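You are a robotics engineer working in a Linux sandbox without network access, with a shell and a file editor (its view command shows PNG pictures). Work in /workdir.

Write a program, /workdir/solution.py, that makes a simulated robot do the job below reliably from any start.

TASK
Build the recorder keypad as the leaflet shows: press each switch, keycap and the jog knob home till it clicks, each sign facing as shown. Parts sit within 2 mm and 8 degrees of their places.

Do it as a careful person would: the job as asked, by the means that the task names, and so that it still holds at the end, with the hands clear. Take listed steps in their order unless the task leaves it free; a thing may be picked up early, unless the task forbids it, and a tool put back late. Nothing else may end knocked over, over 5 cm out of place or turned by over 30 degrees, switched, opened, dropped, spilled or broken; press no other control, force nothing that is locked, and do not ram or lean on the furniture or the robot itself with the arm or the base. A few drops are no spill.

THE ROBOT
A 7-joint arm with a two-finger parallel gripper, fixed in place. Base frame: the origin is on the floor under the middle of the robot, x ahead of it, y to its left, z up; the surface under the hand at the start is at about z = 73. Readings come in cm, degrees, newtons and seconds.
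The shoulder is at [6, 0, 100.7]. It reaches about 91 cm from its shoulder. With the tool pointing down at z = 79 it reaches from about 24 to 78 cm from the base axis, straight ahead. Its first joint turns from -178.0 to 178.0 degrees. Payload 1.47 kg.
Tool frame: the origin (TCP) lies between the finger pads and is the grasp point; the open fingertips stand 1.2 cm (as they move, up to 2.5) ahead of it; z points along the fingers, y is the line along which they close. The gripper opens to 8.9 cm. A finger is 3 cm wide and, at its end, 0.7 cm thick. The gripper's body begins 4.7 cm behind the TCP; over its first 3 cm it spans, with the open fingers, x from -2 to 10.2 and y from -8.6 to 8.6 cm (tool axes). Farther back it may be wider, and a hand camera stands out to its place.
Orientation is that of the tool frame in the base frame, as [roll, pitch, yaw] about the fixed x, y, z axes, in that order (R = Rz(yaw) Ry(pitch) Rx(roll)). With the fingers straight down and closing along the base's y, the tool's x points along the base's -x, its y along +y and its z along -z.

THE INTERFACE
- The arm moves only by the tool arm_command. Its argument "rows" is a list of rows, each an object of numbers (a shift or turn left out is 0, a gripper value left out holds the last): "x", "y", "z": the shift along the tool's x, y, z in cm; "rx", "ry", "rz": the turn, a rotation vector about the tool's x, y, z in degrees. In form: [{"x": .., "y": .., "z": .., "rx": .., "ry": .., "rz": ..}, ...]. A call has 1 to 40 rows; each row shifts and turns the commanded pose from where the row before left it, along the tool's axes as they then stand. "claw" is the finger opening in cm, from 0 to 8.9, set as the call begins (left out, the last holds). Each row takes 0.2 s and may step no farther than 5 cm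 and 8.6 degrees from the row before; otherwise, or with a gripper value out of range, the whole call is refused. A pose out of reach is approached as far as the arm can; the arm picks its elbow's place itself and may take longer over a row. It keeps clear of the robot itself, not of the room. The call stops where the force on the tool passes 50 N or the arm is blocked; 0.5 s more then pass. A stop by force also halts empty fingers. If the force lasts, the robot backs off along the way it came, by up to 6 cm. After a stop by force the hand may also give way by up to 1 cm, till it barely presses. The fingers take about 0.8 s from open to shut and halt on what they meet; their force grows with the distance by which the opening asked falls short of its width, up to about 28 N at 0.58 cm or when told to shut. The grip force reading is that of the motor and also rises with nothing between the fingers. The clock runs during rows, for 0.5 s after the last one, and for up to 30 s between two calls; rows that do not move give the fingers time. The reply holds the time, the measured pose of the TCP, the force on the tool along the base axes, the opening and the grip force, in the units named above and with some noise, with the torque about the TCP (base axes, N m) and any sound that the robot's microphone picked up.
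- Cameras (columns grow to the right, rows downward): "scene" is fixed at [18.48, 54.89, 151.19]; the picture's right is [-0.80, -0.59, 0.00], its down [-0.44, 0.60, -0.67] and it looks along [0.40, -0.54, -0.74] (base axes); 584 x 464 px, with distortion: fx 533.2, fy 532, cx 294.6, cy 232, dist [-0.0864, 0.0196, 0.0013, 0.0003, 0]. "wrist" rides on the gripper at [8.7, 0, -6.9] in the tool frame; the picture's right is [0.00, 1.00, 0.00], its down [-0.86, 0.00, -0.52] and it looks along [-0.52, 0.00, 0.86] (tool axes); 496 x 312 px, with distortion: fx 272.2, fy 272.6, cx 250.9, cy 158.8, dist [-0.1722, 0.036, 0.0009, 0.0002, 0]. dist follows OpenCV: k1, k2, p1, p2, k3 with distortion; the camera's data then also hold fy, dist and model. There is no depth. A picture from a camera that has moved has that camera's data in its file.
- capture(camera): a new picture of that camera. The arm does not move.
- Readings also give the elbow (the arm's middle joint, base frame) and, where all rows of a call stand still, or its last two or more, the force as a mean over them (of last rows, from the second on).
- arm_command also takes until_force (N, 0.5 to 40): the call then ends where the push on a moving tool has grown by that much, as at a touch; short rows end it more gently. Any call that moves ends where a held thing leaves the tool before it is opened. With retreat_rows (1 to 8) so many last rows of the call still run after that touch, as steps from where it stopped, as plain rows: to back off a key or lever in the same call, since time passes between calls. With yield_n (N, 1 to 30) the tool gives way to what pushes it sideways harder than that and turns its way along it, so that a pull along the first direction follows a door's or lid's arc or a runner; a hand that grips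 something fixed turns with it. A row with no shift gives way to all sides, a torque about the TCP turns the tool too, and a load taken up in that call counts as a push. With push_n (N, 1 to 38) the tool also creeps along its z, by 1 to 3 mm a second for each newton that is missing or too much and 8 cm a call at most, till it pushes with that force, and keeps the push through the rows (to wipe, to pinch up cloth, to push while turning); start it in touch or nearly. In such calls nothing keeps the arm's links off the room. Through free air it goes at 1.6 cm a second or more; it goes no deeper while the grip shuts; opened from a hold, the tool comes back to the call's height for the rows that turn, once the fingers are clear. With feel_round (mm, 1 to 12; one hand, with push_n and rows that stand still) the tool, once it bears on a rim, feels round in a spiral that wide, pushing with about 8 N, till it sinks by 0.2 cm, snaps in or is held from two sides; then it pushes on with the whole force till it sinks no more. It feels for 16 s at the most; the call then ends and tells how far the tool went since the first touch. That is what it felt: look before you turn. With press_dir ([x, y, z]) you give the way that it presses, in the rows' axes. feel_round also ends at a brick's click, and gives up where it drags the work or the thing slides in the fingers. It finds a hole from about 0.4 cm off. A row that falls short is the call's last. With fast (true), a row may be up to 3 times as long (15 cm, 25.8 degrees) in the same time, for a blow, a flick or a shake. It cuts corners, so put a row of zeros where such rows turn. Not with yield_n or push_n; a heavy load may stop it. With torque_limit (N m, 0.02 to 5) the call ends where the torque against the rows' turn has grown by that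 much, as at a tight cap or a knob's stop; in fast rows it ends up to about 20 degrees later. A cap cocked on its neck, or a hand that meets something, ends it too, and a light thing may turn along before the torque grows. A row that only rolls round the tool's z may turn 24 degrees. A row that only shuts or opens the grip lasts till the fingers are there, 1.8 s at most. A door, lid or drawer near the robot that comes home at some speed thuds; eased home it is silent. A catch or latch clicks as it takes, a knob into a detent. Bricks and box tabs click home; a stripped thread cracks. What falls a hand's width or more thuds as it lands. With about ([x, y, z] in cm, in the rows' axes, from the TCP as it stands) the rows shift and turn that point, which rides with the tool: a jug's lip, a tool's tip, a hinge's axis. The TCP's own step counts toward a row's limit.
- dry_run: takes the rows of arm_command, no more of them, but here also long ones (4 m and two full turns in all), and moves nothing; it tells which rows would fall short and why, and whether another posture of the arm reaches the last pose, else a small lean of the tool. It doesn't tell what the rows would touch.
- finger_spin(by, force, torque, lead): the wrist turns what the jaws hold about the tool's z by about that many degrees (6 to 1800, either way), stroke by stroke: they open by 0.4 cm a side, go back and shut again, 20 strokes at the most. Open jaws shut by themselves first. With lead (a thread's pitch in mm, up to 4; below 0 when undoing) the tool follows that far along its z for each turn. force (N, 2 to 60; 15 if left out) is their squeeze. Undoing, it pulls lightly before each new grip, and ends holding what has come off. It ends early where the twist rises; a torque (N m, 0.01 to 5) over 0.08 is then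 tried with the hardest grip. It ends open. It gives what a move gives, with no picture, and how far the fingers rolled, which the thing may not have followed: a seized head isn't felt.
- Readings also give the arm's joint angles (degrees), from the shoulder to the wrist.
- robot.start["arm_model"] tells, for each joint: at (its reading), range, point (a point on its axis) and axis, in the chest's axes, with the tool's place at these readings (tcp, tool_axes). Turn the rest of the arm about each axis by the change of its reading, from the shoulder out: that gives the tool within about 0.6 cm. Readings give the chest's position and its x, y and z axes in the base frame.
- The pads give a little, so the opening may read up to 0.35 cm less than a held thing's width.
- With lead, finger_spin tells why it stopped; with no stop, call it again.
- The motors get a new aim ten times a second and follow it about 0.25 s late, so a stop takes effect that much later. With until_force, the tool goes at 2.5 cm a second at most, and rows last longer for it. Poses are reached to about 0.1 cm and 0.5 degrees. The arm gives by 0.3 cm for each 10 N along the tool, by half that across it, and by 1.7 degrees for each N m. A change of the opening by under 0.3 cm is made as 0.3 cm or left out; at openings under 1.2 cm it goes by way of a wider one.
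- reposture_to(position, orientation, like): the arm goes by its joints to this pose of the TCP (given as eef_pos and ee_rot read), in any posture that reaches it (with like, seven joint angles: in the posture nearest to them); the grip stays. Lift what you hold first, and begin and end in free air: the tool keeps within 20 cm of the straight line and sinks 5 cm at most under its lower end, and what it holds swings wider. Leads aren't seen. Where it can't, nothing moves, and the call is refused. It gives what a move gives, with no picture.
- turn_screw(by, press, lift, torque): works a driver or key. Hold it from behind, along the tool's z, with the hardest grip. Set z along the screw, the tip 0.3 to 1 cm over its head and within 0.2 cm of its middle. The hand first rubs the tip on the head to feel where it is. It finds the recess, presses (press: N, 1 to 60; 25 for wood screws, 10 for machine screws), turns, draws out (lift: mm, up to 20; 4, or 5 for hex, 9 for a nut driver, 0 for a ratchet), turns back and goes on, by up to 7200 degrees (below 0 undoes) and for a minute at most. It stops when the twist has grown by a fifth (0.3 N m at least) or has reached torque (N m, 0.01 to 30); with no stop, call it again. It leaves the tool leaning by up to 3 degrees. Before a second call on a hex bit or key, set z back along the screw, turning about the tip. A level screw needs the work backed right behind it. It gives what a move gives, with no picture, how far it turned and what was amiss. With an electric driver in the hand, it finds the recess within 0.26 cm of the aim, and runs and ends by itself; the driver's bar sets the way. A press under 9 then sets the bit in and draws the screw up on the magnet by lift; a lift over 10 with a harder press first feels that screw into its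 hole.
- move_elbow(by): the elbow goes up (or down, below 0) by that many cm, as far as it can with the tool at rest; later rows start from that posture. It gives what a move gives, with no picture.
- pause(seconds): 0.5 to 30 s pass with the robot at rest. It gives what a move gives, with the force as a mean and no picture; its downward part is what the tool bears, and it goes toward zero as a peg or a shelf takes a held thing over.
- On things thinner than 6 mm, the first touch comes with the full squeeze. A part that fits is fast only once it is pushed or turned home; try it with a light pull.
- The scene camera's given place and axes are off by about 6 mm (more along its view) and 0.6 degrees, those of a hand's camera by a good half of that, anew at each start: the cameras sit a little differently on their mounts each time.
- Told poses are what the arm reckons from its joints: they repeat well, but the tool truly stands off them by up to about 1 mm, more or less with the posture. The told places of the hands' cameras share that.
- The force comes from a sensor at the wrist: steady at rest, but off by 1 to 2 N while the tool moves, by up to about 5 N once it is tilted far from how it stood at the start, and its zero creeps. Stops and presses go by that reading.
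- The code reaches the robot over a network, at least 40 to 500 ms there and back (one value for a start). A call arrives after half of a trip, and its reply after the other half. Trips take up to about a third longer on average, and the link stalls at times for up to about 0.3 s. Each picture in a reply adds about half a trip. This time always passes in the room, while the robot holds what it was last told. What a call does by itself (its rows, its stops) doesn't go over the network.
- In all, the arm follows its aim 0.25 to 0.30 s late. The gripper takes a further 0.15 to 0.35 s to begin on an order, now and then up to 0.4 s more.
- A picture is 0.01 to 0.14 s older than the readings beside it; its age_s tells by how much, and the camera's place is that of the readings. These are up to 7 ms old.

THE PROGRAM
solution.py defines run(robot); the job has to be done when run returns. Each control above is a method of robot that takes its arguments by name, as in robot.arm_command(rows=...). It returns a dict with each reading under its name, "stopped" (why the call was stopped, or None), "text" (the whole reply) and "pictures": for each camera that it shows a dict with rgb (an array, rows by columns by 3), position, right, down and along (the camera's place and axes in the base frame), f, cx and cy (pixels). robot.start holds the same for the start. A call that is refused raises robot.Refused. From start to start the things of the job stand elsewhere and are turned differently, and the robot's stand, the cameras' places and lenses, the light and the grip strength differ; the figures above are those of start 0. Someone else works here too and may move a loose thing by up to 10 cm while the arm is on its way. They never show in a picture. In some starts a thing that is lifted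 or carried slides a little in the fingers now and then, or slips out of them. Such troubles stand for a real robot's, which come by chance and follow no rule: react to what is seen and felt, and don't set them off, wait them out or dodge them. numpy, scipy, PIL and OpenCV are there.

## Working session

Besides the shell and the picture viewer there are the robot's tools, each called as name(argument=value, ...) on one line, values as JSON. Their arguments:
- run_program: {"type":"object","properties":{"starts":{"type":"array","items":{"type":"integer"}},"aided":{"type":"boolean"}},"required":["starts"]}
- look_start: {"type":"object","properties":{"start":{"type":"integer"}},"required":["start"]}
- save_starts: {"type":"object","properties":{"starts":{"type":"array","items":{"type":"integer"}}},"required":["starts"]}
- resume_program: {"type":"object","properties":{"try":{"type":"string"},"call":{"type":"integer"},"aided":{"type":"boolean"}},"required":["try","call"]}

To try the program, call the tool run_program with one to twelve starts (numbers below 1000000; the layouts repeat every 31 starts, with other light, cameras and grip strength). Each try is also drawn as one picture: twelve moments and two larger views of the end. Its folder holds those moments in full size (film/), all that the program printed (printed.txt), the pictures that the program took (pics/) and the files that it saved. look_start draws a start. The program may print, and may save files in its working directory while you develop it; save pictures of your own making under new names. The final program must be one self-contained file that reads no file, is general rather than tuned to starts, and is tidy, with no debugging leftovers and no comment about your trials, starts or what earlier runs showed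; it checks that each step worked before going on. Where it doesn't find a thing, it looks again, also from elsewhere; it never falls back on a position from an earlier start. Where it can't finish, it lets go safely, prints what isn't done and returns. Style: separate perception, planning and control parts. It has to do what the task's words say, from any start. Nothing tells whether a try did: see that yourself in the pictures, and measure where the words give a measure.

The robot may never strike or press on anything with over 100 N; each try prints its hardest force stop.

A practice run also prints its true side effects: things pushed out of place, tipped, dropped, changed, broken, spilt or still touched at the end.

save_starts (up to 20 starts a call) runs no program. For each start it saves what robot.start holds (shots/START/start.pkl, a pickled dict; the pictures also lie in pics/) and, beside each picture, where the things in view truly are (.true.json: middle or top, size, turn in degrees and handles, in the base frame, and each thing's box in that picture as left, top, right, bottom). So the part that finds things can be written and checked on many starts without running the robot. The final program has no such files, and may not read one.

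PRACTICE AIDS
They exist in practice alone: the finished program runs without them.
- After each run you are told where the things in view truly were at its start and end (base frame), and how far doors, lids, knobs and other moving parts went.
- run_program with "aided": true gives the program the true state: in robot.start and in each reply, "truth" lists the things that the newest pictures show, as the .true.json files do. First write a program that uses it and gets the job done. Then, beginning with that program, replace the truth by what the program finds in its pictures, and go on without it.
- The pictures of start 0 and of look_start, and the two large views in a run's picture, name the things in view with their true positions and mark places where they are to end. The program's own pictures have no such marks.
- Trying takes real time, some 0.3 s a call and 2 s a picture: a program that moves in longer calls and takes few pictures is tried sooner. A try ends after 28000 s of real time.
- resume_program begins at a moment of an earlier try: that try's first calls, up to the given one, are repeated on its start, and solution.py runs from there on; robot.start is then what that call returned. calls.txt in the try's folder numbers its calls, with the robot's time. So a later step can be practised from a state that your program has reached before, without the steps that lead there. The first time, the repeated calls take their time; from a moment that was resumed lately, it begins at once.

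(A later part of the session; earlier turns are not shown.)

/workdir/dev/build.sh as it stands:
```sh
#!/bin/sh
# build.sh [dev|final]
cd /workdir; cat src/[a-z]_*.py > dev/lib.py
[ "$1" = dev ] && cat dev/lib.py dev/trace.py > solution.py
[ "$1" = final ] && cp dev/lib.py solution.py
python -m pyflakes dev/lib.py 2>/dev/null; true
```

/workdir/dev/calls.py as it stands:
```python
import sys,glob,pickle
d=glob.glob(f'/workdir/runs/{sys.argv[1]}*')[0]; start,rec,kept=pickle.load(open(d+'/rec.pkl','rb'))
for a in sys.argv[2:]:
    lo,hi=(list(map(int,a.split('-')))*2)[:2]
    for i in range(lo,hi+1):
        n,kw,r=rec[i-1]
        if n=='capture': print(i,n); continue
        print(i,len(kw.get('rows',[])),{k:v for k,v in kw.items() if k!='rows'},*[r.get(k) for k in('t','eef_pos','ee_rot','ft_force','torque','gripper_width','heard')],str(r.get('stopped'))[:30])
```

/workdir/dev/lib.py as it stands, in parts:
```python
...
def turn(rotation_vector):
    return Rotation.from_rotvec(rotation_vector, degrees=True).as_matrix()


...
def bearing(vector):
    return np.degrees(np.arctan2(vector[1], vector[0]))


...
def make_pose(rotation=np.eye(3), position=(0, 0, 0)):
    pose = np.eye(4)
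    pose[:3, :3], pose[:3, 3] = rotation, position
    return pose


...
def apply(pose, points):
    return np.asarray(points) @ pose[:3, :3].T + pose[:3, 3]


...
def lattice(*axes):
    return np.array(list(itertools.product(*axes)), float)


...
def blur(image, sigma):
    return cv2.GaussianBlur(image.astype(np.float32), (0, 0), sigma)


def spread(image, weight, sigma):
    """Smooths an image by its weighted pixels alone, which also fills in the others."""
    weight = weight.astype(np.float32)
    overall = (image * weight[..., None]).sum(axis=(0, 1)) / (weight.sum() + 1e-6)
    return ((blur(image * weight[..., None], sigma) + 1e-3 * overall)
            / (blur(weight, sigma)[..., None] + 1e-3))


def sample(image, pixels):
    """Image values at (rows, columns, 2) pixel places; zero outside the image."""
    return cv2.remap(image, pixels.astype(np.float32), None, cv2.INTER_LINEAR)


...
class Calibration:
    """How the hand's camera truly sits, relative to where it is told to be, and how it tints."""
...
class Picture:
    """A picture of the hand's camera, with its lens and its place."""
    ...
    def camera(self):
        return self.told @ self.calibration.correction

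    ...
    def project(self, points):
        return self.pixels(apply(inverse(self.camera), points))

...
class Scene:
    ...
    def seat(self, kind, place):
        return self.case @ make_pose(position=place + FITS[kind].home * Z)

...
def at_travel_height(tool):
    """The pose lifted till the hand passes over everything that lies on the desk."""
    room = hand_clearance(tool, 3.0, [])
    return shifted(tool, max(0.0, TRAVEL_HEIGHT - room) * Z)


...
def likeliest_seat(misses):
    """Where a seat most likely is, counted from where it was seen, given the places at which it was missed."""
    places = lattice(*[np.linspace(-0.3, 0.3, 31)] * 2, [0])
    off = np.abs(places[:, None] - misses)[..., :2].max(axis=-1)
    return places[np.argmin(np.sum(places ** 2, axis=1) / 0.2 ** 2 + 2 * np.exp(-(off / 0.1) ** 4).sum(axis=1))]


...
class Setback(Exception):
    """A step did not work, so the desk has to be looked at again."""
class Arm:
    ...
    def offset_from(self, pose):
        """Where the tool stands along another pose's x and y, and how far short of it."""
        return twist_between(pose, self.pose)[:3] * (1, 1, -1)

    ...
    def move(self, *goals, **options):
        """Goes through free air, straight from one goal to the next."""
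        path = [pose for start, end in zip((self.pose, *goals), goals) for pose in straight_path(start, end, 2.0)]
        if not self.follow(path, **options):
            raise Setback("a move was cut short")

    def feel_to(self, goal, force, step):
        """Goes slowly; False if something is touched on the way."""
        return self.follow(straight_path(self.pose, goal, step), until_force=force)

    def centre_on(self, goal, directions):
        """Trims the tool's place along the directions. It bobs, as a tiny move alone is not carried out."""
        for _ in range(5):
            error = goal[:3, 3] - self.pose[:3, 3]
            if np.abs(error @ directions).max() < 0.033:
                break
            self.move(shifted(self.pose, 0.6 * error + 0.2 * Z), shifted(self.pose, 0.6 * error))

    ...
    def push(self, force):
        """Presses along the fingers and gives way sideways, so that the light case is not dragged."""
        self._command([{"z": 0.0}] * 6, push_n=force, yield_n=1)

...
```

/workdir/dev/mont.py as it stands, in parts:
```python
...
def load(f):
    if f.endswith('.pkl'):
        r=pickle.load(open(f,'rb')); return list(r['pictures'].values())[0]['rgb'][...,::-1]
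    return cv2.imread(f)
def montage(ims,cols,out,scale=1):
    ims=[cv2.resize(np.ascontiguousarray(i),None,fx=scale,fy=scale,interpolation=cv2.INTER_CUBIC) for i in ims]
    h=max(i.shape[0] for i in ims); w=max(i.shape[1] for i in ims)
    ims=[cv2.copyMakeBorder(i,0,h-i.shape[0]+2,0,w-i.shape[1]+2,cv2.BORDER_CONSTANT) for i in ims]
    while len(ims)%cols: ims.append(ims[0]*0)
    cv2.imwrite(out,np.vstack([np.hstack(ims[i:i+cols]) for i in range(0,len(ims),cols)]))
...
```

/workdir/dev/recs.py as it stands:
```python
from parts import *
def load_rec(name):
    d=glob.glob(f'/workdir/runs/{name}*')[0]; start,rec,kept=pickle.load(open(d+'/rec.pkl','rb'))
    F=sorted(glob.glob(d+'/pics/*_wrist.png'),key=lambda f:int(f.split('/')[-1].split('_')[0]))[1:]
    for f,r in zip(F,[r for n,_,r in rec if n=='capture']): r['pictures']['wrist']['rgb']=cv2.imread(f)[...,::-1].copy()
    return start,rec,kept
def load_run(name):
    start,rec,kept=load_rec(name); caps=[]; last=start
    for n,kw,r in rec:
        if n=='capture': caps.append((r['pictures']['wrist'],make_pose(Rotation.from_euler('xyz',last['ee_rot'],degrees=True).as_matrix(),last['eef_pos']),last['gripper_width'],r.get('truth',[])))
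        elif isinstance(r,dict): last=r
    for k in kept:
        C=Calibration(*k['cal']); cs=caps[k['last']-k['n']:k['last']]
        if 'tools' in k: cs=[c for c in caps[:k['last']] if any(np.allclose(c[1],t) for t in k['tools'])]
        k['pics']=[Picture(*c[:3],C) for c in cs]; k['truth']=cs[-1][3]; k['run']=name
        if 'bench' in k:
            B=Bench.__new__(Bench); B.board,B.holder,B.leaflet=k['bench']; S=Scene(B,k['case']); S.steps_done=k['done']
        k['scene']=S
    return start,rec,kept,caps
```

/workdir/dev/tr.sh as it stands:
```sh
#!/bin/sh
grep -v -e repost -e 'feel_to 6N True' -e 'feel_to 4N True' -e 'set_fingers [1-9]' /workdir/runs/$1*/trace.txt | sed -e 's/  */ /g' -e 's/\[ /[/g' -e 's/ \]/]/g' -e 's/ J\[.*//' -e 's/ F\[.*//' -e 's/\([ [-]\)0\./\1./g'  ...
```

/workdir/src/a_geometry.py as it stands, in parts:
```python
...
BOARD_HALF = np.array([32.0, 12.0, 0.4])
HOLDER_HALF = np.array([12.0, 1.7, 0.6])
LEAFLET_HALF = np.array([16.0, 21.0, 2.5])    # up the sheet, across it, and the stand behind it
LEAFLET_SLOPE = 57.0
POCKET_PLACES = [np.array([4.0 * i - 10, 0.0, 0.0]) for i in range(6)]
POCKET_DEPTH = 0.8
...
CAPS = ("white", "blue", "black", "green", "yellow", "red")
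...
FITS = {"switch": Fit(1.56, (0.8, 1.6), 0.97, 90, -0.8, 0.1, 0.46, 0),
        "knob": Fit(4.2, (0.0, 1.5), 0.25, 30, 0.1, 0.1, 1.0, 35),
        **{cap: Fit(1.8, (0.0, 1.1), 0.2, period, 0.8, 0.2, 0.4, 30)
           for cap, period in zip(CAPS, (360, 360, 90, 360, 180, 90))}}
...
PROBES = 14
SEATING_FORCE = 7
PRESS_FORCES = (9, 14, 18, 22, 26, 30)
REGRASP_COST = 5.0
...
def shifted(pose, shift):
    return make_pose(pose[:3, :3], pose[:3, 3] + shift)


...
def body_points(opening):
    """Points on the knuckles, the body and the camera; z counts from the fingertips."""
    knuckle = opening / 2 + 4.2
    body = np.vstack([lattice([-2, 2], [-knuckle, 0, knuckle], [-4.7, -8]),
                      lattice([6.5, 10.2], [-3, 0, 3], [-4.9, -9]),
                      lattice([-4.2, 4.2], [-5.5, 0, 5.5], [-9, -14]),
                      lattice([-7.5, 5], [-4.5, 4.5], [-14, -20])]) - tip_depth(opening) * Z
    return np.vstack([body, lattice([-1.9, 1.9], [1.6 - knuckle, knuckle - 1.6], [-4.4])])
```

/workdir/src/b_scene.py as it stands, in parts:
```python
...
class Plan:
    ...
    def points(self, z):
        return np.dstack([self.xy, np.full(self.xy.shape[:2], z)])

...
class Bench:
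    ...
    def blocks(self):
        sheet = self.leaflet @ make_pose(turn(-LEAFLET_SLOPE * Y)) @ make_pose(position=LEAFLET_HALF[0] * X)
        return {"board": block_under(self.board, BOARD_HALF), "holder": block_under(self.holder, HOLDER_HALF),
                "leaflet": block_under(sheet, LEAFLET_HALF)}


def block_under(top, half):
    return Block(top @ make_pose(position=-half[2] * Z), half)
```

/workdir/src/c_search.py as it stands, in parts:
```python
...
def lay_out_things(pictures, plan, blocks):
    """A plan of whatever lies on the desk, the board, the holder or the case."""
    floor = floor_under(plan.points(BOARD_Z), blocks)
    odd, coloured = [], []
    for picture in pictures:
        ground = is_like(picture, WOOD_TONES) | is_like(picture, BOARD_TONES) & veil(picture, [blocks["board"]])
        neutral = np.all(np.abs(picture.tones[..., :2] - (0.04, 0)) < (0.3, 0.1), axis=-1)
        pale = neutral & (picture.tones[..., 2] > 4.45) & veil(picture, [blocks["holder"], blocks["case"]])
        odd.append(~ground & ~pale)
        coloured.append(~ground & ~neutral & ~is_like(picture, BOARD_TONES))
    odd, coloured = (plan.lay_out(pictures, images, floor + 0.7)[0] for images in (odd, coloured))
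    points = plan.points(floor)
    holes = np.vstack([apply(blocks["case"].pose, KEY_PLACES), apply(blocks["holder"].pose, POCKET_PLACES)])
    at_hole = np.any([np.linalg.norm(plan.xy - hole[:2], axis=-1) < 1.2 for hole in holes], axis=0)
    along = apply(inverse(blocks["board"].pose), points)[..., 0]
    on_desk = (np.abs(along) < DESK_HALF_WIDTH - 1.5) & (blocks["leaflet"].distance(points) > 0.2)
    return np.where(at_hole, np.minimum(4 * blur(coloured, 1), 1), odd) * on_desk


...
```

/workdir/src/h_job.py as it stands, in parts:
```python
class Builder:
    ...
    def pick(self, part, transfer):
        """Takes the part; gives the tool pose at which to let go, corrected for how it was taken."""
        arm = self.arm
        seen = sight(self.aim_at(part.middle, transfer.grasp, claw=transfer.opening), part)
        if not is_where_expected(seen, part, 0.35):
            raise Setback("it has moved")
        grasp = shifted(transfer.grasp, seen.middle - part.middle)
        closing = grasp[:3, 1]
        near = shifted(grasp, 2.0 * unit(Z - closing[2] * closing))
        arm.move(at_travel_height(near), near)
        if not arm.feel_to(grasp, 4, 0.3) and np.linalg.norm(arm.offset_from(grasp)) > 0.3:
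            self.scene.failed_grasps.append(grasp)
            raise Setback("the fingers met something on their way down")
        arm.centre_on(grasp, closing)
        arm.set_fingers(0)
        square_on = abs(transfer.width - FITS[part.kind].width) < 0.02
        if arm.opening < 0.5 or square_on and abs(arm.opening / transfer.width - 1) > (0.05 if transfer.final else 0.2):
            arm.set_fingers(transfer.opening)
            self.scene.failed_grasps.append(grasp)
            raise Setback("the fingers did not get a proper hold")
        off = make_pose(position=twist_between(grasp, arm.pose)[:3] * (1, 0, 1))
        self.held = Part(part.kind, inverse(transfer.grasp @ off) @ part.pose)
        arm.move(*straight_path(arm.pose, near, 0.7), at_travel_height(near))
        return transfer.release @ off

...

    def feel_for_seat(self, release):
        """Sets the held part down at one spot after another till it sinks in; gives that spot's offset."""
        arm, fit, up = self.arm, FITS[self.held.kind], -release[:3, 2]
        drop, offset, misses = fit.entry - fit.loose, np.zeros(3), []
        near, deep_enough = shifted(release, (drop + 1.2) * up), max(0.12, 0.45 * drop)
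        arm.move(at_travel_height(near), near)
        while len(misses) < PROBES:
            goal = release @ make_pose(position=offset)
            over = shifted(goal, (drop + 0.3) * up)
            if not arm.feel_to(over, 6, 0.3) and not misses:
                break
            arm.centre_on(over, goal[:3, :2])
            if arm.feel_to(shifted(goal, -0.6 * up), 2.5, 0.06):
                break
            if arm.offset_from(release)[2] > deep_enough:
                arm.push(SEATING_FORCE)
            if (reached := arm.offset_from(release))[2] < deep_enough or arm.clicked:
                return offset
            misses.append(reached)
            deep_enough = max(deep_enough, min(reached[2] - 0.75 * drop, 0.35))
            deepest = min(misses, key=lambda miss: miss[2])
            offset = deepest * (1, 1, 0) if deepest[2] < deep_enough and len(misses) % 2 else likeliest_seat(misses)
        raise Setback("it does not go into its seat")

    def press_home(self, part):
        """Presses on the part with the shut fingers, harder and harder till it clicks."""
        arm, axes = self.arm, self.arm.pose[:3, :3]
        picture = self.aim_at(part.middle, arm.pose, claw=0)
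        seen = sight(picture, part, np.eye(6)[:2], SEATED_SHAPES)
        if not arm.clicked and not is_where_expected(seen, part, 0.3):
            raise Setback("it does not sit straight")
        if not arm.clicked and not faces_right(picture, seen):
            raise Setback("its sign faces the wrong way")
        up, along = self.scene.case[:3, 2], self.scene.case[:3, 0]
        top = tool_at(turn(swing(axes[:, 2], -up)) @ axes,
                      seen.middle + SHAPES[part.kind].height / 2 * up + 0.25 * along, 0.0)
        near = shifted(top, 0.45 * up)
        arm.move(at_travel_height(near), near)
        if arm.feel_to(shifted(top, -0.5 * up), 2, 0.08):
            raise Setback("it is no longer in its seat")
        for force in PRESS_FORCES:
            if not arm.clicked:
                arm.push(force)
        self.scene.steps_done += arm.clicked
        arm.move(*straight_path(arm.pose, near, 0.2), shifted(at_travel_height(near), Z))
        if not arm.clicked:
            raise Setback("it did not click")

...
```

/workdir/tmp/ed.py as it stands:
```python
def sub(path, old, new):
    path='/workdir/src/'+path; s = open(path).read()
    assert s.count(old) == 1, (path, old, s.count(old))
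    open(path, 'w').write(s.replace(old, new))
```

```bash
cd /workdir && cat > tmp/v41.py <<'EOF'
import sys; sys.path[:0]=['/workdir/dev']
from recs import *
# RUN x y z half pics...
start,rec,kept,caps=load_run(sys.argv[1]); pt=np.array([float(a) for a in sys.argv[2:5]]); h=float(sys.argv[5]); ims=[]
C=kept[0]['pics'][0].calibration
for n in map(int,sys.argv[6:]):
    v=Picture(*caps[n-1][:3],C); c=v.project(pt); s=np.linspace(-h,h,380)
    ims.append((1.2*sample(v.rgb,np.stack(np.meshgrid(s,s),-1)+c)).clip(0,255).astype(np.uint8)[...,::-1]); print(n,v.camera[:3,3].round(1))
montage(ims,4,'tmp/m.png')
EOF
python tmp/v41.py 026_start110 76.8 15 74 70 17 18 19 20; python - <<'EOF'
import pickle,glob,numpy as np
start,rec,kept=pickle.load(open('/workdir/runs/026_start110/rec.pkl','rb'))
last=None
for i,(n,kw,r) in enumerate(rec[:90]):
    if n=='capture':
        s=[(t['name'][:7],t['centre'],t['yaw'],t['tilt'],t['size']) for t in r['truth'] if 'leaflet' in t['name'] or t['name']=='key switch' and abs(t['centre'][1]-15)<1]
        if s!=last and len(s)==2: print(i+1,r['t'],s); last=s
EOF
```

```text
17 [70.8  9.9 89. ]
18 [77.9  7.4 88.9]
19 [67.5 18.1 92.2]
20 [76.5 15.  92. ]Traceback (most recent call last):
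  File "<stdin>", line 7, in <module>
KeyError: 't'
```

View /workdir/tmp/m.png

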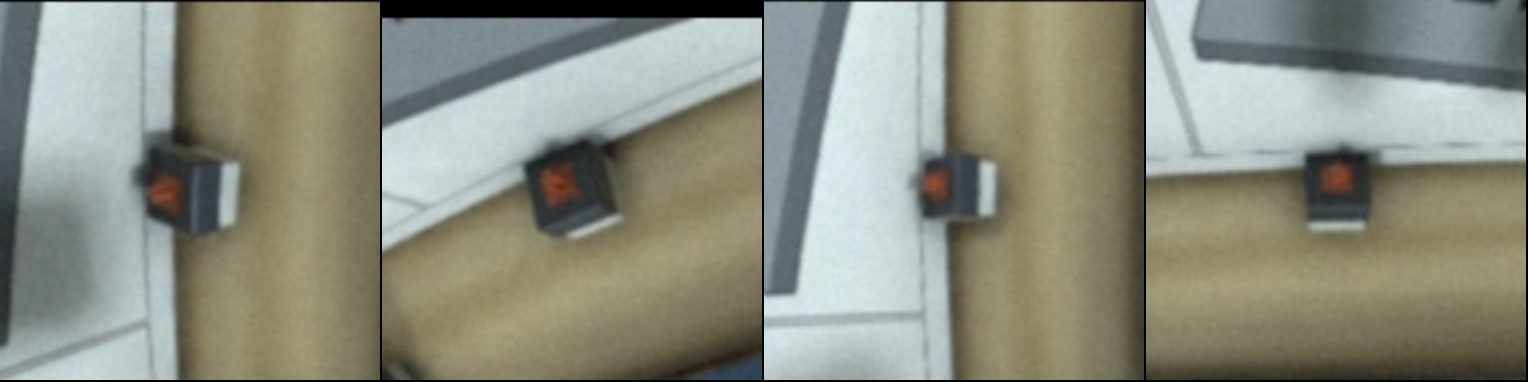

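```bash
cd /workdir && cat > tmp/v42.py <<'EOF'
import sys; sys.path[:0]=['/workdir/dev']
from recs import *
start,rec,kept,caps=load_run(sys.argv[1]); ims=[]
C=kept[0]['pics'][0].calibration; L=kept[0]['scene'].bench.leaflet
views=[Picture(*caps[n-1][:3],C) for n in map(int,sys.argv[2:])]+[Picture(start['pictures']['scene'],caps[0][1],2,Calibration())]
for v in views:
    im=v.rgb.astype(np.uint8)[...,::-1].copy()
    for sl,col in ((57,(0,0,255)),(70,(0,255,0)),(75,(255,0,0))):
        for y in (-21,21):
            for q in v.project(apply(L@make_pose(turn(-sl*Y)),lattice(np.arange(0,28.1,1.),[y],[0]))): cv2.circle(im,tuple((q*16).astype(int).tolist()),14,col,-1,cv2.LINE_AA,4)
    ims.append(im[:330])
montage(ims,3,'tmp/m.png')
EOF
python tmp/v42.py 026_start110 1 2 3 5 10
```

```text
(no output)
```

View /workdir/tmp/m.png

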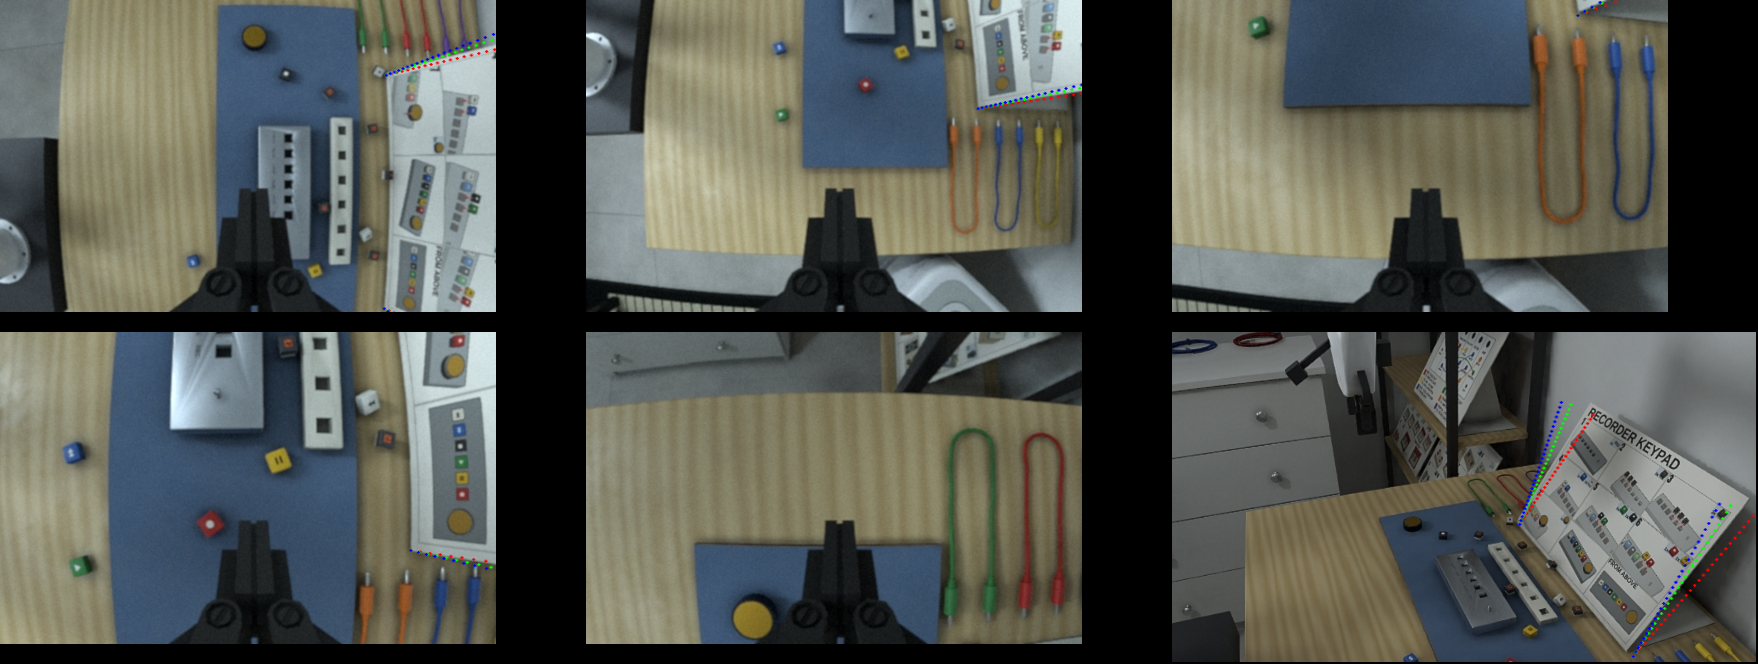

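```bash
cd /workdir && cat > tmp/v43.py <<'EOF'
import sys; sys.path[:0]=['/workdir/dev']
from recs import *
from scipy.optimize import minimize
for name in sys.argv[1:]:
    start,rec,kept,caps=load_run(name)
    C=kept[0]['pics'][0].calibration; L=kept[0]['scene'].bench.leaflet
    V=[Picture(*c[:3],C) for c in caps[:70]]
    g=lattice(np.arange(0.5,14,.12),np.arange(-20,20,.12),[0]).reshape(-1,334,3)
    G=[blur(v.rgb.mean(-1),1.2) for v in V]
    def cost(p):
        pts=apply(L@make_pose(turn(-p[0]*Y),p[1]*X),g); I=[];W=[]
        for v,gr in zip(V,G):
            px=v.project(pts); w=sample(v.free,px)>.99
            if w.mean()<.03: continue
            i=np.log(sample(gr,px)+8); i=i-spread(i[...,None],w,10)[...,0]; I.append(i); W.append(w)
        I=np.array(I);W=np.array(W); m=(I*W).sum(0)/(W.sum(0)+1e-6)
        return (W*(I-m)**2).sum()/(W*I**2).sum()
    best=min((cost((s,o)),s,o) for s in range(55,72,2) for o in (-.4,0))
    r=minimize(cost,best[1:],method='Nelder-Mead',options=dict(initial_simplex=np.array(best[1:])+[[0,0],[1,0],[0,.15]],xatol=.03,fatol=1e-3))
    T=[t for c in caps for t in c[3] if 'leaflet' in t['name']]
    print(name,r.x,r.fun,L[:3,3],bearing(L[:3,0]),{k:T[0][k] for k in ('centre','size','yaw','foot_top_z')})
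EOF
python tmp/v43.py 026_start110 026_start114 025 024
```

```text
Traceback (most recent call last):
  File "/workdir/tmp/v43.py", line 18, in <module>
    best=min((cost((s,o)),s,o) for s in range(55,72,2) for o in (-.4,0))
  File "/workdir/tmp/v43.py", line 18, in <genexpr>
    best=min((cost((s,o)),s,o) for s in range(55,72,2) for o in (-.4,0))
              ~~~~^^^^^^^
  File "/workdir/tmp/v43.py", line 15, in cost
    i=np.log(sample(gr,px)+8); i=i-spread(i[...,None],w,10)[...,0]; I.append(i); W.append(w)
                                   ~~~~~~^^^^^^^^^^^^^^^^^^
  File "/workdir/dev/lib.py", line 239, in spread
    return ((blur(image * weight[..., None], sigma) + 1e-3 * overall)
            ~~~~~~~~~~~~~~~~~~~~~~~~~~~~~~~~~~~~~~~~~~~~~~~~~~~~~~~~~
ValueError: operands could not be broadcast together with shapes (113,334) (113,334,1) 
```

```bash
cd /workdir && sed -i 's/i=i-spread(i\[...,None\],w,10)\[...,0\]/i=i-blur(i*w,10)\/(blur(w,10)+1e-6)/' tmp/v43.py && python tmp/v43.py 026_start110 026_start114 025 024
```

```text
026_start110 [58.37 -0.71] 0.18289467161214068 [77.74 11.4  73.  ] 0.8898686935284568 {'centre': [87.2, 11.7, 86.3], 'size': [42.0, 19.3, 26.5], 'yaw': -89.0, 'foot_top_z': [73.0, 99.5]}
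026_start114 [59.85 -0.6 ] 0.07458973308042699 [78.06 12.   73.  ] -0.04876262886304834 {'centre': [87.5, 12.3, 86.3], 'size': [42.0, 19.3, 26.5], 'yaw': -90.0, 'foot_top_z': [73.0, 99.5]}
025 [59.73 -0.7 ] 0.1139251877921154 [78.17 17.4  73.  ] -0.11205559038618607 {'centre': [87.5, 17.3, 86.3], 'size': [42.0, 19.3, 26.5], 'yaw': -90.0, 'foot_top_z': [73.0, 99.5]}
024 [59.83 -0.61] 0.09871739130084932 [78.11 12.3  73.  ] 0.07045378778408064 {'centre': [87.5, 12.3, 86.3], 'size': [42.0, 19.3, 26.5], 'yaw': -90.0, 'foot_top_z': [73.0, 99.5]}
```

```bash
cd /workdir && python - <<'EOF'
import sys; sys.path.insert(0,'tmp')
from ed import sub
sub('a_geometry.py','LEAFLET_SLOPE = 57.0\n','LEAFLET_SLOPE = 60.0\nLEAFLET_LEAD = 0.65    # the plane of the sheet meets the desk this far before its foot\n')
sub('b_scene.py','''        sheet = self.leaflet @ make_pose(turn(-LEAFLET_SLOPE * Y)) @ make_pose(position=LEAFLET_HALF[0] * X)
        return {"board": block_under(self.board, BOARD_HALF), "holder": block_under(self.holder, HOLDER_HALF),
                "leaflet": block_under(sheet, LEAFLET_HALF)}
''','''        slope = self.leaflet @ make_pose(turn(-LEAFLET_SLOPE * Y), -LEAFLET_LEAD * X)
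        return {"board": block_under(self.board, BOARD_HALF), "holder": block_under(self.holder, HOLDER_HALF),
                "leaflet": block_under(slope @ make_pose(position=LEAFLET_HALF[0] * X), LEAFLET_HALF)}
''')
sub('c_search.py','points = plan.points(floor)\n','points = plan.points(floor + 1.1)\n')
sub('a_geometry.py','lattice([-2, 2], [-knuckle, 0, knuckle], [-4.7, -8])','lattice([-2, 2], np.linspace(-knuckle, knuckle, 7), [-4.7, -6.3, -8])')
sub('a_geometry.py','lattice([-4.2, 4.2], [-5.5, 0, 5.5], [-9, -14])','lattice([-4.2, 4.2], np.linspace(-5.5, 5.5, 7), [-9, -14])')
sub('h_job.py','''        if not arm.feel_to(grasp, 4, 0.3) and np.linalg.norm(arm.offset_from(grasp)) > 0.3:
''','''        got_there = arm.feel_to(grasp, 4, 0.3) or arm.feel_to(grasp, 3, 0.1)
        if not got_there and np.linalg.norm(arm.offset_from(grasp)) > 0.3:
''')
EOF
sh dev/build.sh dev; cat tmp/v21.py; cat tmp/p1.py; grep -n "p122" runs/026_start114/trace.txt; python tmp/v21.py 026_start114 117 122 136 141
```

```text
import sys; sys.path[:0]=['/workdir/dev']
from recs import *
ims=[]
for k in load_run(sys.argv[1])[2]:
    if k['name']=='sight' and (len(sys.argv)<3 or str(k['last']) in sys.argv[2:]):
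        w=Window(k['pics'][0],SHAPES[k['kind']],k['out'])
        a=cv2.resize((w.rgb*(.6+.4*w.free[...,None])).astype(np.uint8),(192,192),interpolation=cv2.INTER_CUBIC)[...,::-1]
        ims+=[cv2.putText(a.copy(),str(k['last']),(2,12),0,.45,(0,255,255)),overlay(k['pics'][0],SHAPES[k['kind']],k['out'])[0]]
montage(ims,8,'tmp/m.png')
import sys; sys.path[:0]=['/workdir/dev','/workdir/tmp']
from parts import *; from truth import truth
rng=np.random.default_rng(int(sys.argv[1]) if len(sys.argv)>1 else 0)
def scene_of(i):
    T=truth(i); ct=[t for t in T if 'case' in t['name']][0]; c=ct['centre']
    b=[c[0]+1,c[1]] if i not in (7,22) else [60,17.3] if i==7 else [60,12.3]
    B=Bench.__new__(Bench); B.board=make_pose(turn(-90*Z),[*b,73.8]); B.holder=make_pose(turn(-90*Z),[b[0]+8.5,b[1],75]); B.leaflet=make_pose(position=[b[0]+17.85,b[1],73])
    S=Scene(B,make_pose(turn(ct['yaw']*Z),[*c[:2],76]))
    for t in T:
        if not(t['name'] in('key switch','jog knob') or 'keycap' in t['name']): continue
        kind={'key switch':'switch','jog knob':'knob'}.get(t['name'],t['name'].split()[0]); sh=SHAPES[kind]; tl=t['tilt']; ce=np.array(t['centre'])
        rest=tl<3 or tl in(90,150) or kind=='switch'
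        if rest: R=turn(t['yaw']*Z)@turn(tl*[X,Y,-X,-Y][rng.integers(4)])
        else:
            d=apply(inverse(B.board),ce); out=np.sign(d[1])*X if abs(abs(d[1])-12)<abs(abs(d[0])-32) else -np.sign(d[0])*Y
            R=turn(tl*np.cross(Z,out))@turn(t['yaw']*Z)
        p=make_pose(R,ce-R@sh.middle)
        fl=73.0 if not rest else max(73.0,t['foot_top_z'][0])
        p[2,3]+=fl+(0.04 if tl or kind!='switch' else 0)-apply(p,sh.corners)[:,2].min()
        S.loose.append(Part(kind,p,rest))
    S.occupied=np.zeros((1,2)); return S
if __name__=='__main__':
  nd=0;ns=0
  for i in range(31):
    S=scene_of(i); kin=Kinematics(pickle.load(open(f'shots/{i}/start.pkl','rb'))); s=f'{i}: '
    for kind,place in STEPS:
        p=[p for p in S.loose if p.kind==kind][0]; S.loose.remove(p); t0=time.time(); d=''
        for k in range(5):
            tr=plan_fitting(p,S.seat(kind,place),kin,S.blocks())
            if tr: break
            tr=plan_staging(p,free_spots(S,p.middle,kin),kin,S.blocks())
            if not tr: d+=f'T{tilt_of(p.pose):.0f} FAIL{p.middle}'; break
            q=tr.release@inverse(tr.grasp)@p.pose; ns+=1
            d+=f"T{tilt_of(p.pose):.0f}>{tilt_of(q):.0f}/l{180-tilt_of(tr.grasp):.0f}"+('n' if tr.opening-tr.width<.6 else '')+('B' if abs(tr.width-FITS[kind].width)>.02 else '')+' '
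            if kind!='switch' and tilt_of(q)<50:
                fl=apply(q,SHAPES[kind].corners)[:,2].min(); q=make_pose(turn(swing(q[:3,2],Z))@q[:3,:3],[*q[:2,3],fl])
            p=Part(kind,q,True)
        if d: s+=f'{kind[:3]}({d}{time.time()-t0:.0f}s) '
        S.steps_done+=1
    print(s)
  print(ns)
303:[513 1005s p122]   sight  d[0.03 0.02 0.  ] a0.0 s1.00 | err[-0.39  6.34  4.28] y-90 T0 [73.0, 73.8] 
304:[513 1005s p122] SETBACK it does not sit straight
```

View /workdir/tmp/m.png

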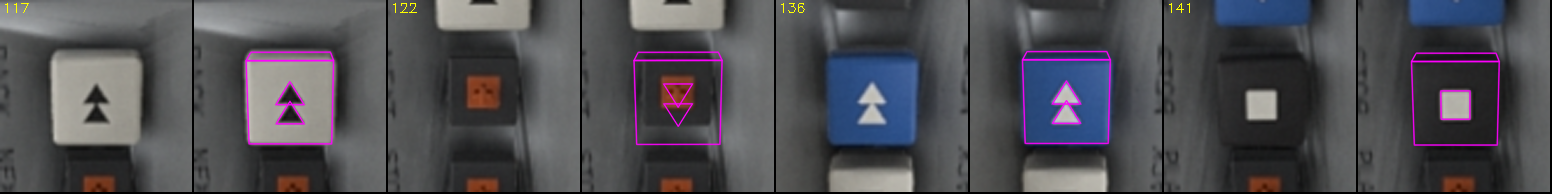

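```bash
cd /workdir && python dev/calls.py 026_start114 503-516 | cut -c1-220; sh dev/tr.sh 026_start114 | awk -F'[[ ]' '$2>=492 && $2<=545' | cut -c1-200; ls runs/026_start114/pics | sort -n | sed -n '122,126p'; (python tmp/p1.py > tmp/p1.out 2>&1 &)
```

```text
503 13 {} 990.6 [59.67, 13.03, 82.45] [179.4, -0.2, 89.9] [0.0, 0.4, -0.8] [-0.06, 0.0, -0.03] 1.81 None None
504 capture
505 4 {} 993.0 [59.53, 18.26, 81.23] [180.0, 0.0, 89.8] [0.3, 0.0, -1.3] [0.01, 0.04, -0.01] 1.81 None None
506 3 {'until_force': 6} 994.5 [59.52, 18.31, 80.41] [-180.0, 0.0, 90.4] [-0.1, 0.0, -0.7] [0.01, 0.0, -0.02] 1.81 None None
507 2 {} 995.9 [59.53, 18.32, 80.41] [-180.0, 0.0, 90.4] [0.1, -0.1, -0.7] [0.02, 0.02, -0.02] 1.81 None None
508 2 {} 997.3 [59.55, 18.34, 80.3] [-180.0, 0.0, 90.3] [0.1, 0.0, -0.9] [0.01, 0.02, -0.02] 1.81 None None
509 18 {'until_force': 2.5} 1000.1 [59.59, 18.35, 79.99] [-180.0, 0.0, 90.4] [0.1, 0.4, -0.3] [-0.05, 0.03, -0.02] 1.81 None stopped in row 9: the force on
510 1 {'claw': 2.7} 1001.7 [59.59, 18.35, 79.98] [-180.0, 0.0, 90.4] [-0.1, 0.3, -0.8] [-0.03, -0.01, -0.02] 2.67 None None
511 2 {} 1003.1 [59.59, 18.33, 82.29] [179.8, -0.1, 90.3] [0.2, 0.0, -1.2] [0.02, 0.01, -0.02] 2.67 None None
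512 3 {'claw': 0} 1004.7 [59.57, 12.94, 83.36] [179.8, -0.1, 90.3] [0.3, 0.3, -0.7] [-0.04, 0.05, -0.02] 0.0 None None
513 capture
514 1 {} 1006.6 [59.58, 12.97, 83.35] [179.8, 0.0, 90.3] [0.2, 0.4, -0.9] [-0.05, 0.02, -0.02] 0.0 None None
515 11 {'claw': 0} 1009.8 [62.02, 45.37, 88.42] [180.0, -30.9, 89.9] [0.0, 0.4, -1.1] [0.05, 0.01, 0.0] 0.0 None None
516 capture
[492 968s p117] ATTEMPT blue keycap
[496 974s p119] confirm 2 blue[50.9 -.88 74.32] y174 T0r s9.6 | err[-.1 .02 .02] y175 T0 [73.8, 74.9] 
[496 974s p119] plan_fitting h-6>90 lean0>0 w1.80 o2.70 in[.3 . 2.82] T>0 at[59.55 18.24] 
[498 978s p120] sight d[.02 -.01 -.] a0.0 s2.93 | err[-.08 .03 .02] y175 T0 [73.8, 74.9] 
[501 985s p120] set_fingers .00>1.81
[504 991s p121] sight HAND d[.05 -. -.] a3.6 s0.94 | err[.09 -.05 -.06] y-90 T1 [79.6, 80.7] 
[504 991s p121] fit_edges 1 [58.99 12.38 76.] y-90.0 T0.2 d[-.03 .03 -.] share .86 
[504 991s p121] fit_edges 1 [58.99 12.37 76.] y-90.0 T0.2 d[. -.01 -.] share 1.00 
[509 1000s p121] feel_to 2.5N False e[.04 .02 -.71]
[509 1000s p121] offset_from [.04 .02 .11] 
[509 1000s p121] offset_from [.04 .02 .11] 
[513 1005s p122] sight d[.03 .02 .] a0.0 s1.00 | err[-.39 6.34 4.28] y-90 T0 [73.0, 73.8] 
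[513 1005s p122] SETBACK it does not sit straight
[530 1028s p130] fit_edges 8 [58.99 12.33 76.06] y-90.0 T0.2 d[-.04 .09 .06] share 1.00 
[530 1028s p130] take_stock kno[54. 35.]31.7 gre[55. -18.]9.7 yel[62. 34.]9.0 bla[64. 38.]9.0 blu[70. 6.]8.7 red[68. -10.]8.5 5s
[530 1028s p130] ATTEMPT blue keycap
[534 1040s p132] confirm 2 blue[69.9 5.83 75.69] y164 T39 s8.2 | err[-. .03 .19] y74 T0 [75.0, 76.1] 
[536 1043s p133] confirm 3 blue[69.88 5.85 75.58] y74 T0r s7.2 | err[-.02 .05 .08] y74 T0 [75.0, 76.1] 
[536 1043s p133] plan_fitting h74>-90 lean0>0 w1.80 o2.70 in[-.3 . 2.7] T>0 at[59.57 18.27] 
[538 1047s p134] sight d[.01 -.02 -.] a0.4 s1.73 | err[-.04 .07 .08] y74 T0 [75.0, 76.1] 
[541 1054s p134] set_fingers .00>1.81
[544 1061s p135] sight HAND d[-.03 -. .] a3.6 s1.43 | err[.02 .04 .04] y-90 T0 [79.5, 80.6] 
[544 1061s p135] fit_edges 1 [58.96 12.37 76.] y-89.9 T0.2 d[. -.02 .] share .94 
[544 1061s p135] fit_edges 1 [58.96 12.35 76.] y-89.9 T0.2 d[.02 -. .] share 1.00 
224_wrist.png
226_wrist.json
226_wrist.png
229_wrist.json
229_wrist.png
```

```bash
cd /workdir && python - <<'EOF'
import pickle
start,rec,kept=pickle.load(open('runs/026_start114/rec.pkl','rb'))
calls=[(n,kw) for n,kw,r in rec[509:512]]
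open('solution.py','w').write('''
def run(robot):
    def show(tag):
        for cam in ("scene","wrist"):
            r=robot.capture(camera=cam)
            print(tag,cam,[(t["centre"],t["yaw"],t["tilt"]) for t in r["truth"] if "blue keycap" in t["name"]])
    show("start")
    for n,kw in %r:
        r=robot.arm_command(**kw); print(r["t"],r["eef_pos"],r["gripper_width"],r.get("heard")); show("after")
''' % [(n,{k:(float(v) if k=='claw' else v) for k,v in kw.items()}) for n,kw in calls])
EOF
sed -n '508,514p' runs/026_start114/calls.txt | cut -c1-150; sleep 150; cat tmp/p1.out
```

```text
508 997.3 s arm_command
509 1000.1 s arm_command
510 1001.7 s arm_command
511 1003.1 s arm_command
512 1004.7 s arm_command
513 1005.1 s capture
514 1006.6 s arm_command
```

resume_program(try="026_start114", call=509, aided=true)

```text
start 114: the program ran to its end; ended at 1010 s after 11 calls; force stops 0; side effects: none; picture: runs/027_start114/film.png
truly, at the start (base frame, cm): keypad case middle [59.0, 12.3, 75.4], turned -90.0 degrees; key switch middle [73.7, 23.2, 73.8], turned -103.0 degrees; key switch middle [75.6, 32.8, 73.9], turned 65.0 degrees; key switch middle [74.9, 6.1, 73.9], turned -73.0 degrees; key switch middle [69.3, -0.9, 74.8], turned 154.0 degrees; key switch middle [69.3, 28.8, 74.8], turned 132.0 degrees; key switch middle [76.4, 19.8, 73.8], turned 180.0 degrees; white keycap middle [74.5, -6.3, 73.5], turned 54.0 degrees; blue keycap middle [51.0, -0.9, 74.3], turned 175.0 degrees; black keycap middle [64.4, 38.2, 74.3], turned -177.0 degrees; green keycap middle [55.2, -17.9, 74.3], turned 179.0 degrees; yellow keycap middle [61.6, 34.1, 74.3], turned 71.0 degrees; red keycap middle [67.9, -9.8, 74.3], turned 125.0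 degrees; jog knob middle [53.5, 35.2, 74.5], turned -70.0 degrees; blue work board middle [60.0, 12.3, 73.4], turned -90.0 degrees; switch holder middle [68.5, 12.3, 74.4], turned -90.0 degrees
truly, at the end (base frame, cm): keypad case middle [59.0, 12.3, 75.4], turned -90.0 degrees; key switch middle [59.6, 20.9, 76.2], turned -90.0 degrees; key switch middle [59.6, 8.9, 76.2], turned 0.0 degrees; key switch middle [59.6, 18.5, 76.2], turned 90.0 degrees; key switch middle [59.6, 13.7, 76.2], turned -90.0 degrees; key switch middle [59.6, 16.1, 76.2], turned -180.0 degrees; key switch middle [59.6, 11.3, 76.2], turned 0.0 degrees; white keycap middle [59.6, 20.9, 77.4], turned -90.0 degrees; blue keycap middle [64.6, 3.7, 74.7], turned 12.0 degrees; black keycap middle [64.4, 38.2, 74.3], turned -177.0 degrees; green keycap middle [55.2, -17.9, 74.3], turned 179.0 degrees; yellow keycap middle [61.6, 34.1, 74.3], turned 71.0 degrees; red keycap middle [67.9, -9.8, 74.3], turned 125.0 degrees; jog knob middle [53.5, 35.2, 74.5], turned -70.0 degrees; blue work board middle [60.0, 12.3, 73.4], turned -90.0 degrees; switch holder middle [68.5, 12.3, 74.4], turned -90.0 degrees
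start scene [([59.6, 18.7, 77.7], -90.0, 0)]
start wrist [([59.6, 18.7, 77.7], -90.0, 0)]
1003.0 [59.59, 18.33, 79.99] 2.67 None
after scene [([64.6, 3.7, 74.7], 12.0, 90)]
after wrist [([64.6, 3.7, 74.7], 12.0, 90)]
1005.6 [59.56, 18.32, 82.25] 2.67 None
after scene [([64.6, 3.7, 74.7], 12.0, 90)]
after wrist [([64.6, 3.7, 74.7], 12.0, 90)]
1008.5 [59.57, 12.98, 83.42] 0.0 None
after scene [([64.6, 3.7, 74.7], 12.0, 90)]
after wrist [([64.6, 3.7, 74.7], 12.0, 90)]
```

```bash
cd /workdir; cat tmp/p1.out; ls runs | tail -3
```

```text
0: swi(T0>0/l10 1s) swi(T90>90/l20B T90>0/l30 10s) 
1: swi(T0>0/l0 2s) whi(T32>30/l14 1s) kno(T21>0/l20 1s) 
2: swi(T0>0/l10 3s) gre(T0>0/l0 0s) 
3: swi(T0>0/l20 2s) swi(T150>150/l10B T150>90/l10 T90>0/l60 2s) swi(T0>0/l20 1s) whi(T0>0/l0 1s) 
4: swi(T90>0/l50 0s) swi(T0>0/l0 2s) swi(T90>90/l20 T90>0/l60 1s) swi(T90>90/l0 T90>0/l60 1s) 
5: swi(T90>90/l0 T90>90/l0 T90>0/l60 1s) swi(T0>0/l10 2s) red(T90>30/l0 0s) 
6: swi(T0>0/l10 1s) swi(T90>90/l0n T90>0/l60 2s) swi(T0>0/l10 1s) yel(T23>0/l27 1s) kno(T15>0/l10 0s) 
7: swi(T0>0/l20 1s) swi(T90>90/l10 T90>0/l60 1s) 
8: red(T32>30/l1 1s) 
9: swi(T0>0/l10 1s) swi(T0>0/l10 4s) swi(T90>90/l0 T90>0/l60 1s) bla(T24>0/l15 0s) 
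10: swi(T90>90/l0 T90>0/l60 2s) kno(T13>0/l10 0s) 
11: swi(T150>90/l0 T90>0/l60 1s) swi(T150>150/l20 T150>90/l10 T90>0/l60 1s) whi(T41>30/l14 0s) 
12: swi(T90>90/l0 T90>0/l60 1s) whi(T0>0/l20 1s) blu(T90>30/l0 0s) 
13: swi(T0>0/l20 0s) swi(T0>0/l10 1s) swi(T90>90/l0 T90>0/l60 2s) whi(T23>0/l13 0s) yel(T0>0/l10 0s) 
14: swi(T0>0/l0 2s) swi(T0>0/l0 7s) 
15: swi(T0>0/l10 4s) swi(T0>0/l10 1s) swi(T0>0/l20 1s) whi(T31>30/l14 1s) yel(T0>0/l30 1s) 
16: swi(T0>0/l10 4s) 
17: swi(T30>0/l31n 1s) swi(T150>150/l30n T150>90/l10 T90>0/l60 1s) swi(T0>0/l10 1s) swi(T0>0/l10 3s) whi(T32>30/l15 0s) 
18: swi(T90>90/l10B T90>0/l30 5s) bla(T38>0/l26 1s) 
19: blu(T28>0/l15 1s) bla(T90>30/l0 0s) 
20: swi(T0>0/l10 1s) swi(T0>0/l10 1s) swi(T150>90/l20 T90>0/l60 1s) swi(T0>0/l0 5s) blu(T40>30/l21 0s) yel(T0>0/l20 1s) kno(T0>0/l10 2s) 
21: swi(T90>90/l10 T90>0/l60 1s) swi(T150>90/l40 T90>0/l60 1s) swi(T150>150/l20 T150>90/l10 T90>0/l60 1s) swi(T0>0/l10 2s) swi(T90>90/l10 T90>0/l60 1s) 
22: swi(T0>0/l20 1s) swi(T150>90/l10 T90>0/l60 1s) yel(T0>0/l10 2s) kno(T13>0/l10 1s) 
23: swi(T150>150/l10B T150>90/l10 T90>0/l30 2s) swi(T0>0/l10 1s) swi(T0>0/l10 1s) 
24: swi(T0>0/l10 1s) swi(T0>0/l0 1s) swi(T0>0/l20 1s) whi(T0>30/l50 2s) yel(T0>0/l10 1s) 
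25: swi(T0>0/l0 2s) yel(T0>0/l10 1s) red(T36>30/l15 1s) 
26: swi(T90>0/l50n 0s) whi(T0>0/l0 2s) yel(T0>0/l10 1s) 
27: swi(T0>0/l10 1s) swi(T0>0/l0 1s) swi(T0>0/l0 2s) 
28: swi(T0>0/l10 0s) swi(T90>90/l0 T90>0/l60 1s) swi(T90>90/l10n T90>0/l60 1s) swi(T90>90/l0 T90>0/l60 1s) swi(T0>0/l10 2s) gre(T38>30/l13 1s) 
29: swi(T0>0/l10 1s) swi(T0>0/l10 3s) yel(T0>0/l20 1s) 
30: swi(T90>90/l20B T90>0/l30 7s) bla(T30>0/l24 1s) 
136
026_start110
026_start114
027_start114
```

```bash
cd /workdir && cat > solution.py <<'EOF'
def run(robot):
    def show(tag):
        r=robot.capture(camera="wrist")
        print(tag,[(t["centre"],t["yaw"],t["tilt"],t["foot_top_z"]) for t in r["truth"] if "blue keycap" in t["name"] or "case" in t["name"]])
    def do(**kw):
        r=robot.arm_command(**kw); print(r["t"],r["eef_pos"],r["ee_rot"],r["ft_force"],r["gripper_width"],r.get("heard"),r.get("stopped")); show("  ")
    print(robot.start["eef_pos"]); show("start")
    do(rows=[{"z":0.0}]*6,push_n=7,yield_n=1)
    do(rows=[{"z":0.0}]*6,push_n=7,yield_n=1)
    do(rows=[{"z":0.0}],claw=2.7)
EOF
```

```text
(no output)
```

resume_program(try="026_start114", call=509, aided=true)

```text
start 114: the program ran to its end; ended at 1009 s after 7 calls; force stops 0; side effects: none; picture: runs/028_start114/film.png
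truly, at the start (base frame, cm): keypad case middle [59.0, 12.3, 75.4], turned -90.0 degrees; key switch middle [73.7, 23.2, 73.8], turned -103.0 degrees; key switch middle [75.6, 32.8, 73.9], turned 65.0 degrees; key switch middle [74.9, 6.1, 73.9], turned -73.0 degrees; key switch middle [69.3, -0.9, 74.8], turned 154.0 degrees; key switch middle [69.3, 28.8, 74.8], turned 132.0 degrees; key switch middle [76.4, 19.8, 73.8], turned 180.0 degrees; white keycap middle [74.5, -6.3, 73.5], turned 54.0 degrees; blue keycap middle [51.0, -0.9, 74.3], turned 175.0 degrees; black keycap middle [64.4, 38.2, 74.3], turned -177.0 degrees; green keycap middle [55.2, -17.9, 74.3], turned 179.0 degrees; yellow keycap middle [61.6, 34.1, 74.3], turned 71.0 degrees; red keycap middle [67.9, -9.8, 74.3], turned 125.0 degrees; jog knob middle [53.5, 35.2, 74.5], turned -70.0 degrees; blue work board middle [60.0, 12.3, 73.4], turned -90.0 degrees; switch holder middle [68.5, 12.3, 74.4], turned -90.0 degrees
truly, at the end (base frame, cm): keypad case middle [59.0, 12.3, 75.4], turned -90.0 degrees; key switch middle [59.6, 20.9, 76.2], turned -90.0 degrees; key switch middle [59.6, 8.9, 76.2], turned 0.0 degrees; key switch middle [59.6, 18.5, 76.2], turned 90.0 degrees; key switch middle [59.6, 13.7, 76.2], turned -90.0 degrees; key switch middle [59.6, 16.1, 76.2], turned -180.0 degrees; key switch middle [59.6, 11.3, 76.2], turned 0.0 degrees; white keycap middle [59.6, 20.9, 77.4], turned -90.0 degrees; blue keycap middle [59.7, 18.9, 77.7], turned -90.0 degrees; green keycap middle [55.2, -17.9, 74.3], turned 179.0 degrees; red keycap middle [67.9, -9.8, 74.3], turned 125.0 degrees; jog knob middle [53.5, 35.2, 74.5], turned -70.0 degrees; blue work board middle [60.0, 12.3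, 73.4], turned -90.0 degrees; switch holder middle [68.5, 12.3, 74.4], turned -90.0 degrees; green patch plug middle [77.4, 38.4, 73.6], turned -180.0 degrees; keypad leaflet middle [87.5, 12.3, 86.3], turned -90.0 degrees
[59.58, 18.33, 80.0]
start [([59.0, 12.3, 75.4], -90.0, 0, [73.8, 77.1]), ([59.6, 18.7, 77.7], -90.0, 0, [77.2, 78.3])]
1003.0 [59.65, 18.37, 79.99] [179.5, -0.2, 90.4] [1.2, 0.9, 5.4] 1.81 None None
   [([59.0, 12.3, 75.4], -90.0, 0, [73.8, 77.1]), ([59.7, 18.8, 77.8], -90.0, 1, [77.2, 78.3])]
1005.7 [59.65, 18.36, 79.99] [179.5, -0.2, 90.4] [0.6, 0.4, 7.3] 1.81 None None
   [([59.0, 12.3, 75.4], -90.0, 0, [73.8, 77.1]), ([59.7, 18.8, 77.7], -90.0, 1, [77.2, 78.3])]
1008.5 [59.62, 18.35, 79.98] [179.5, -0.2, 90.4] [0.4, 0.2, -0.8] 2.67 None None
   [([59.0, 12.3, 75.4], -90.0, 0, [73.8, 77.1]), ([59.7, 18.9, 77.7], -90.0, 14, [76.9, 78.4])]
```

```bash
cd /workdir && python - <<'EOF'
s=open('src/h_job.py').read()
a=s.index('    def feel_for_seat'); b=s.index('    def press_home')
s=s[:a]+'''    def touch_down(self, goal, drop):
        """Lowers the held part toward a pose till it bears on something, `drop` higher if it misses its seat."""
        arm, up = self.arm, -goal[:3, 2]
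        over = shifted(goal, (drop + 0.3) * up)
        if not arm.feel_to(over, 6, 0.3) and arm.offset_from(over)[2] > 0.1:
            raise Setback("something lies on its seat")
        arm.centre_on(over, goal[:3, :2])
        if arm.feel_to(shifted(goal, -0.6 * up), 2.5, 0.06):
            raise Setback("its seat is no longer there")

    def feel_for_seat(self, release):
        """Sets the held part down at one spot after another till it sinks in; gives that spot's offset."""
        arm, fit = self.arm, FITS[self.held.kind]
        rim_height = drop = fit.entry - fit.loose
        near = release @ make_pose(position=-(drop + 1.2) * Z)
        arm.move(at_travel_height(near), near)
        if self.held.kind in CAPS:    # a cap sinks so little that the stem's top is felt first
            self.touch_down(release @ make_pose(position=0.45 * Y), drop)
            arm.push(GAUGING_FORCE)
            rim_height = arm.offset_from(release)[2]
        deep_enough, offset, misses = rim_height - 0.55 * drop, np.zeros(3), []
        while len(misses) < PROBES:
            self.touch_down(release @ make_pose(position=offset), drop)
            if arm.offset_from(release)[2] > deep_enough:
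                arm.push(SEATING_FORCE)
            if (reached := arm.offset_from(release))[2] < deep_enough or arm.clicked:
                return offset
            misses.append(reached)
            deep_enough = max(deep_enough, min(reached[2] - 0.75 * drop, 0.35))
            deepest = min(misses, key=lambda miss: miss[2])
            offset = deepest * (1, 1, 0) if deepest[2] < deep_enough and len(misses) % 2 else likeliest_seat(misses)
        raise Setback("it does not go into its seat")

'''+s[b:]
open('src/h_job.py','w').write(s)
import sys; sys.path.insert(0,'tmp')
from ed import sub
sub('a_geometry.py','SEATING_FORCE = 7\n','GAUGING_FORCE = 4\nSEATING_FORCE = 7\n')
EOF
sh dev/build.sh dev
```

```text
(no output)
```

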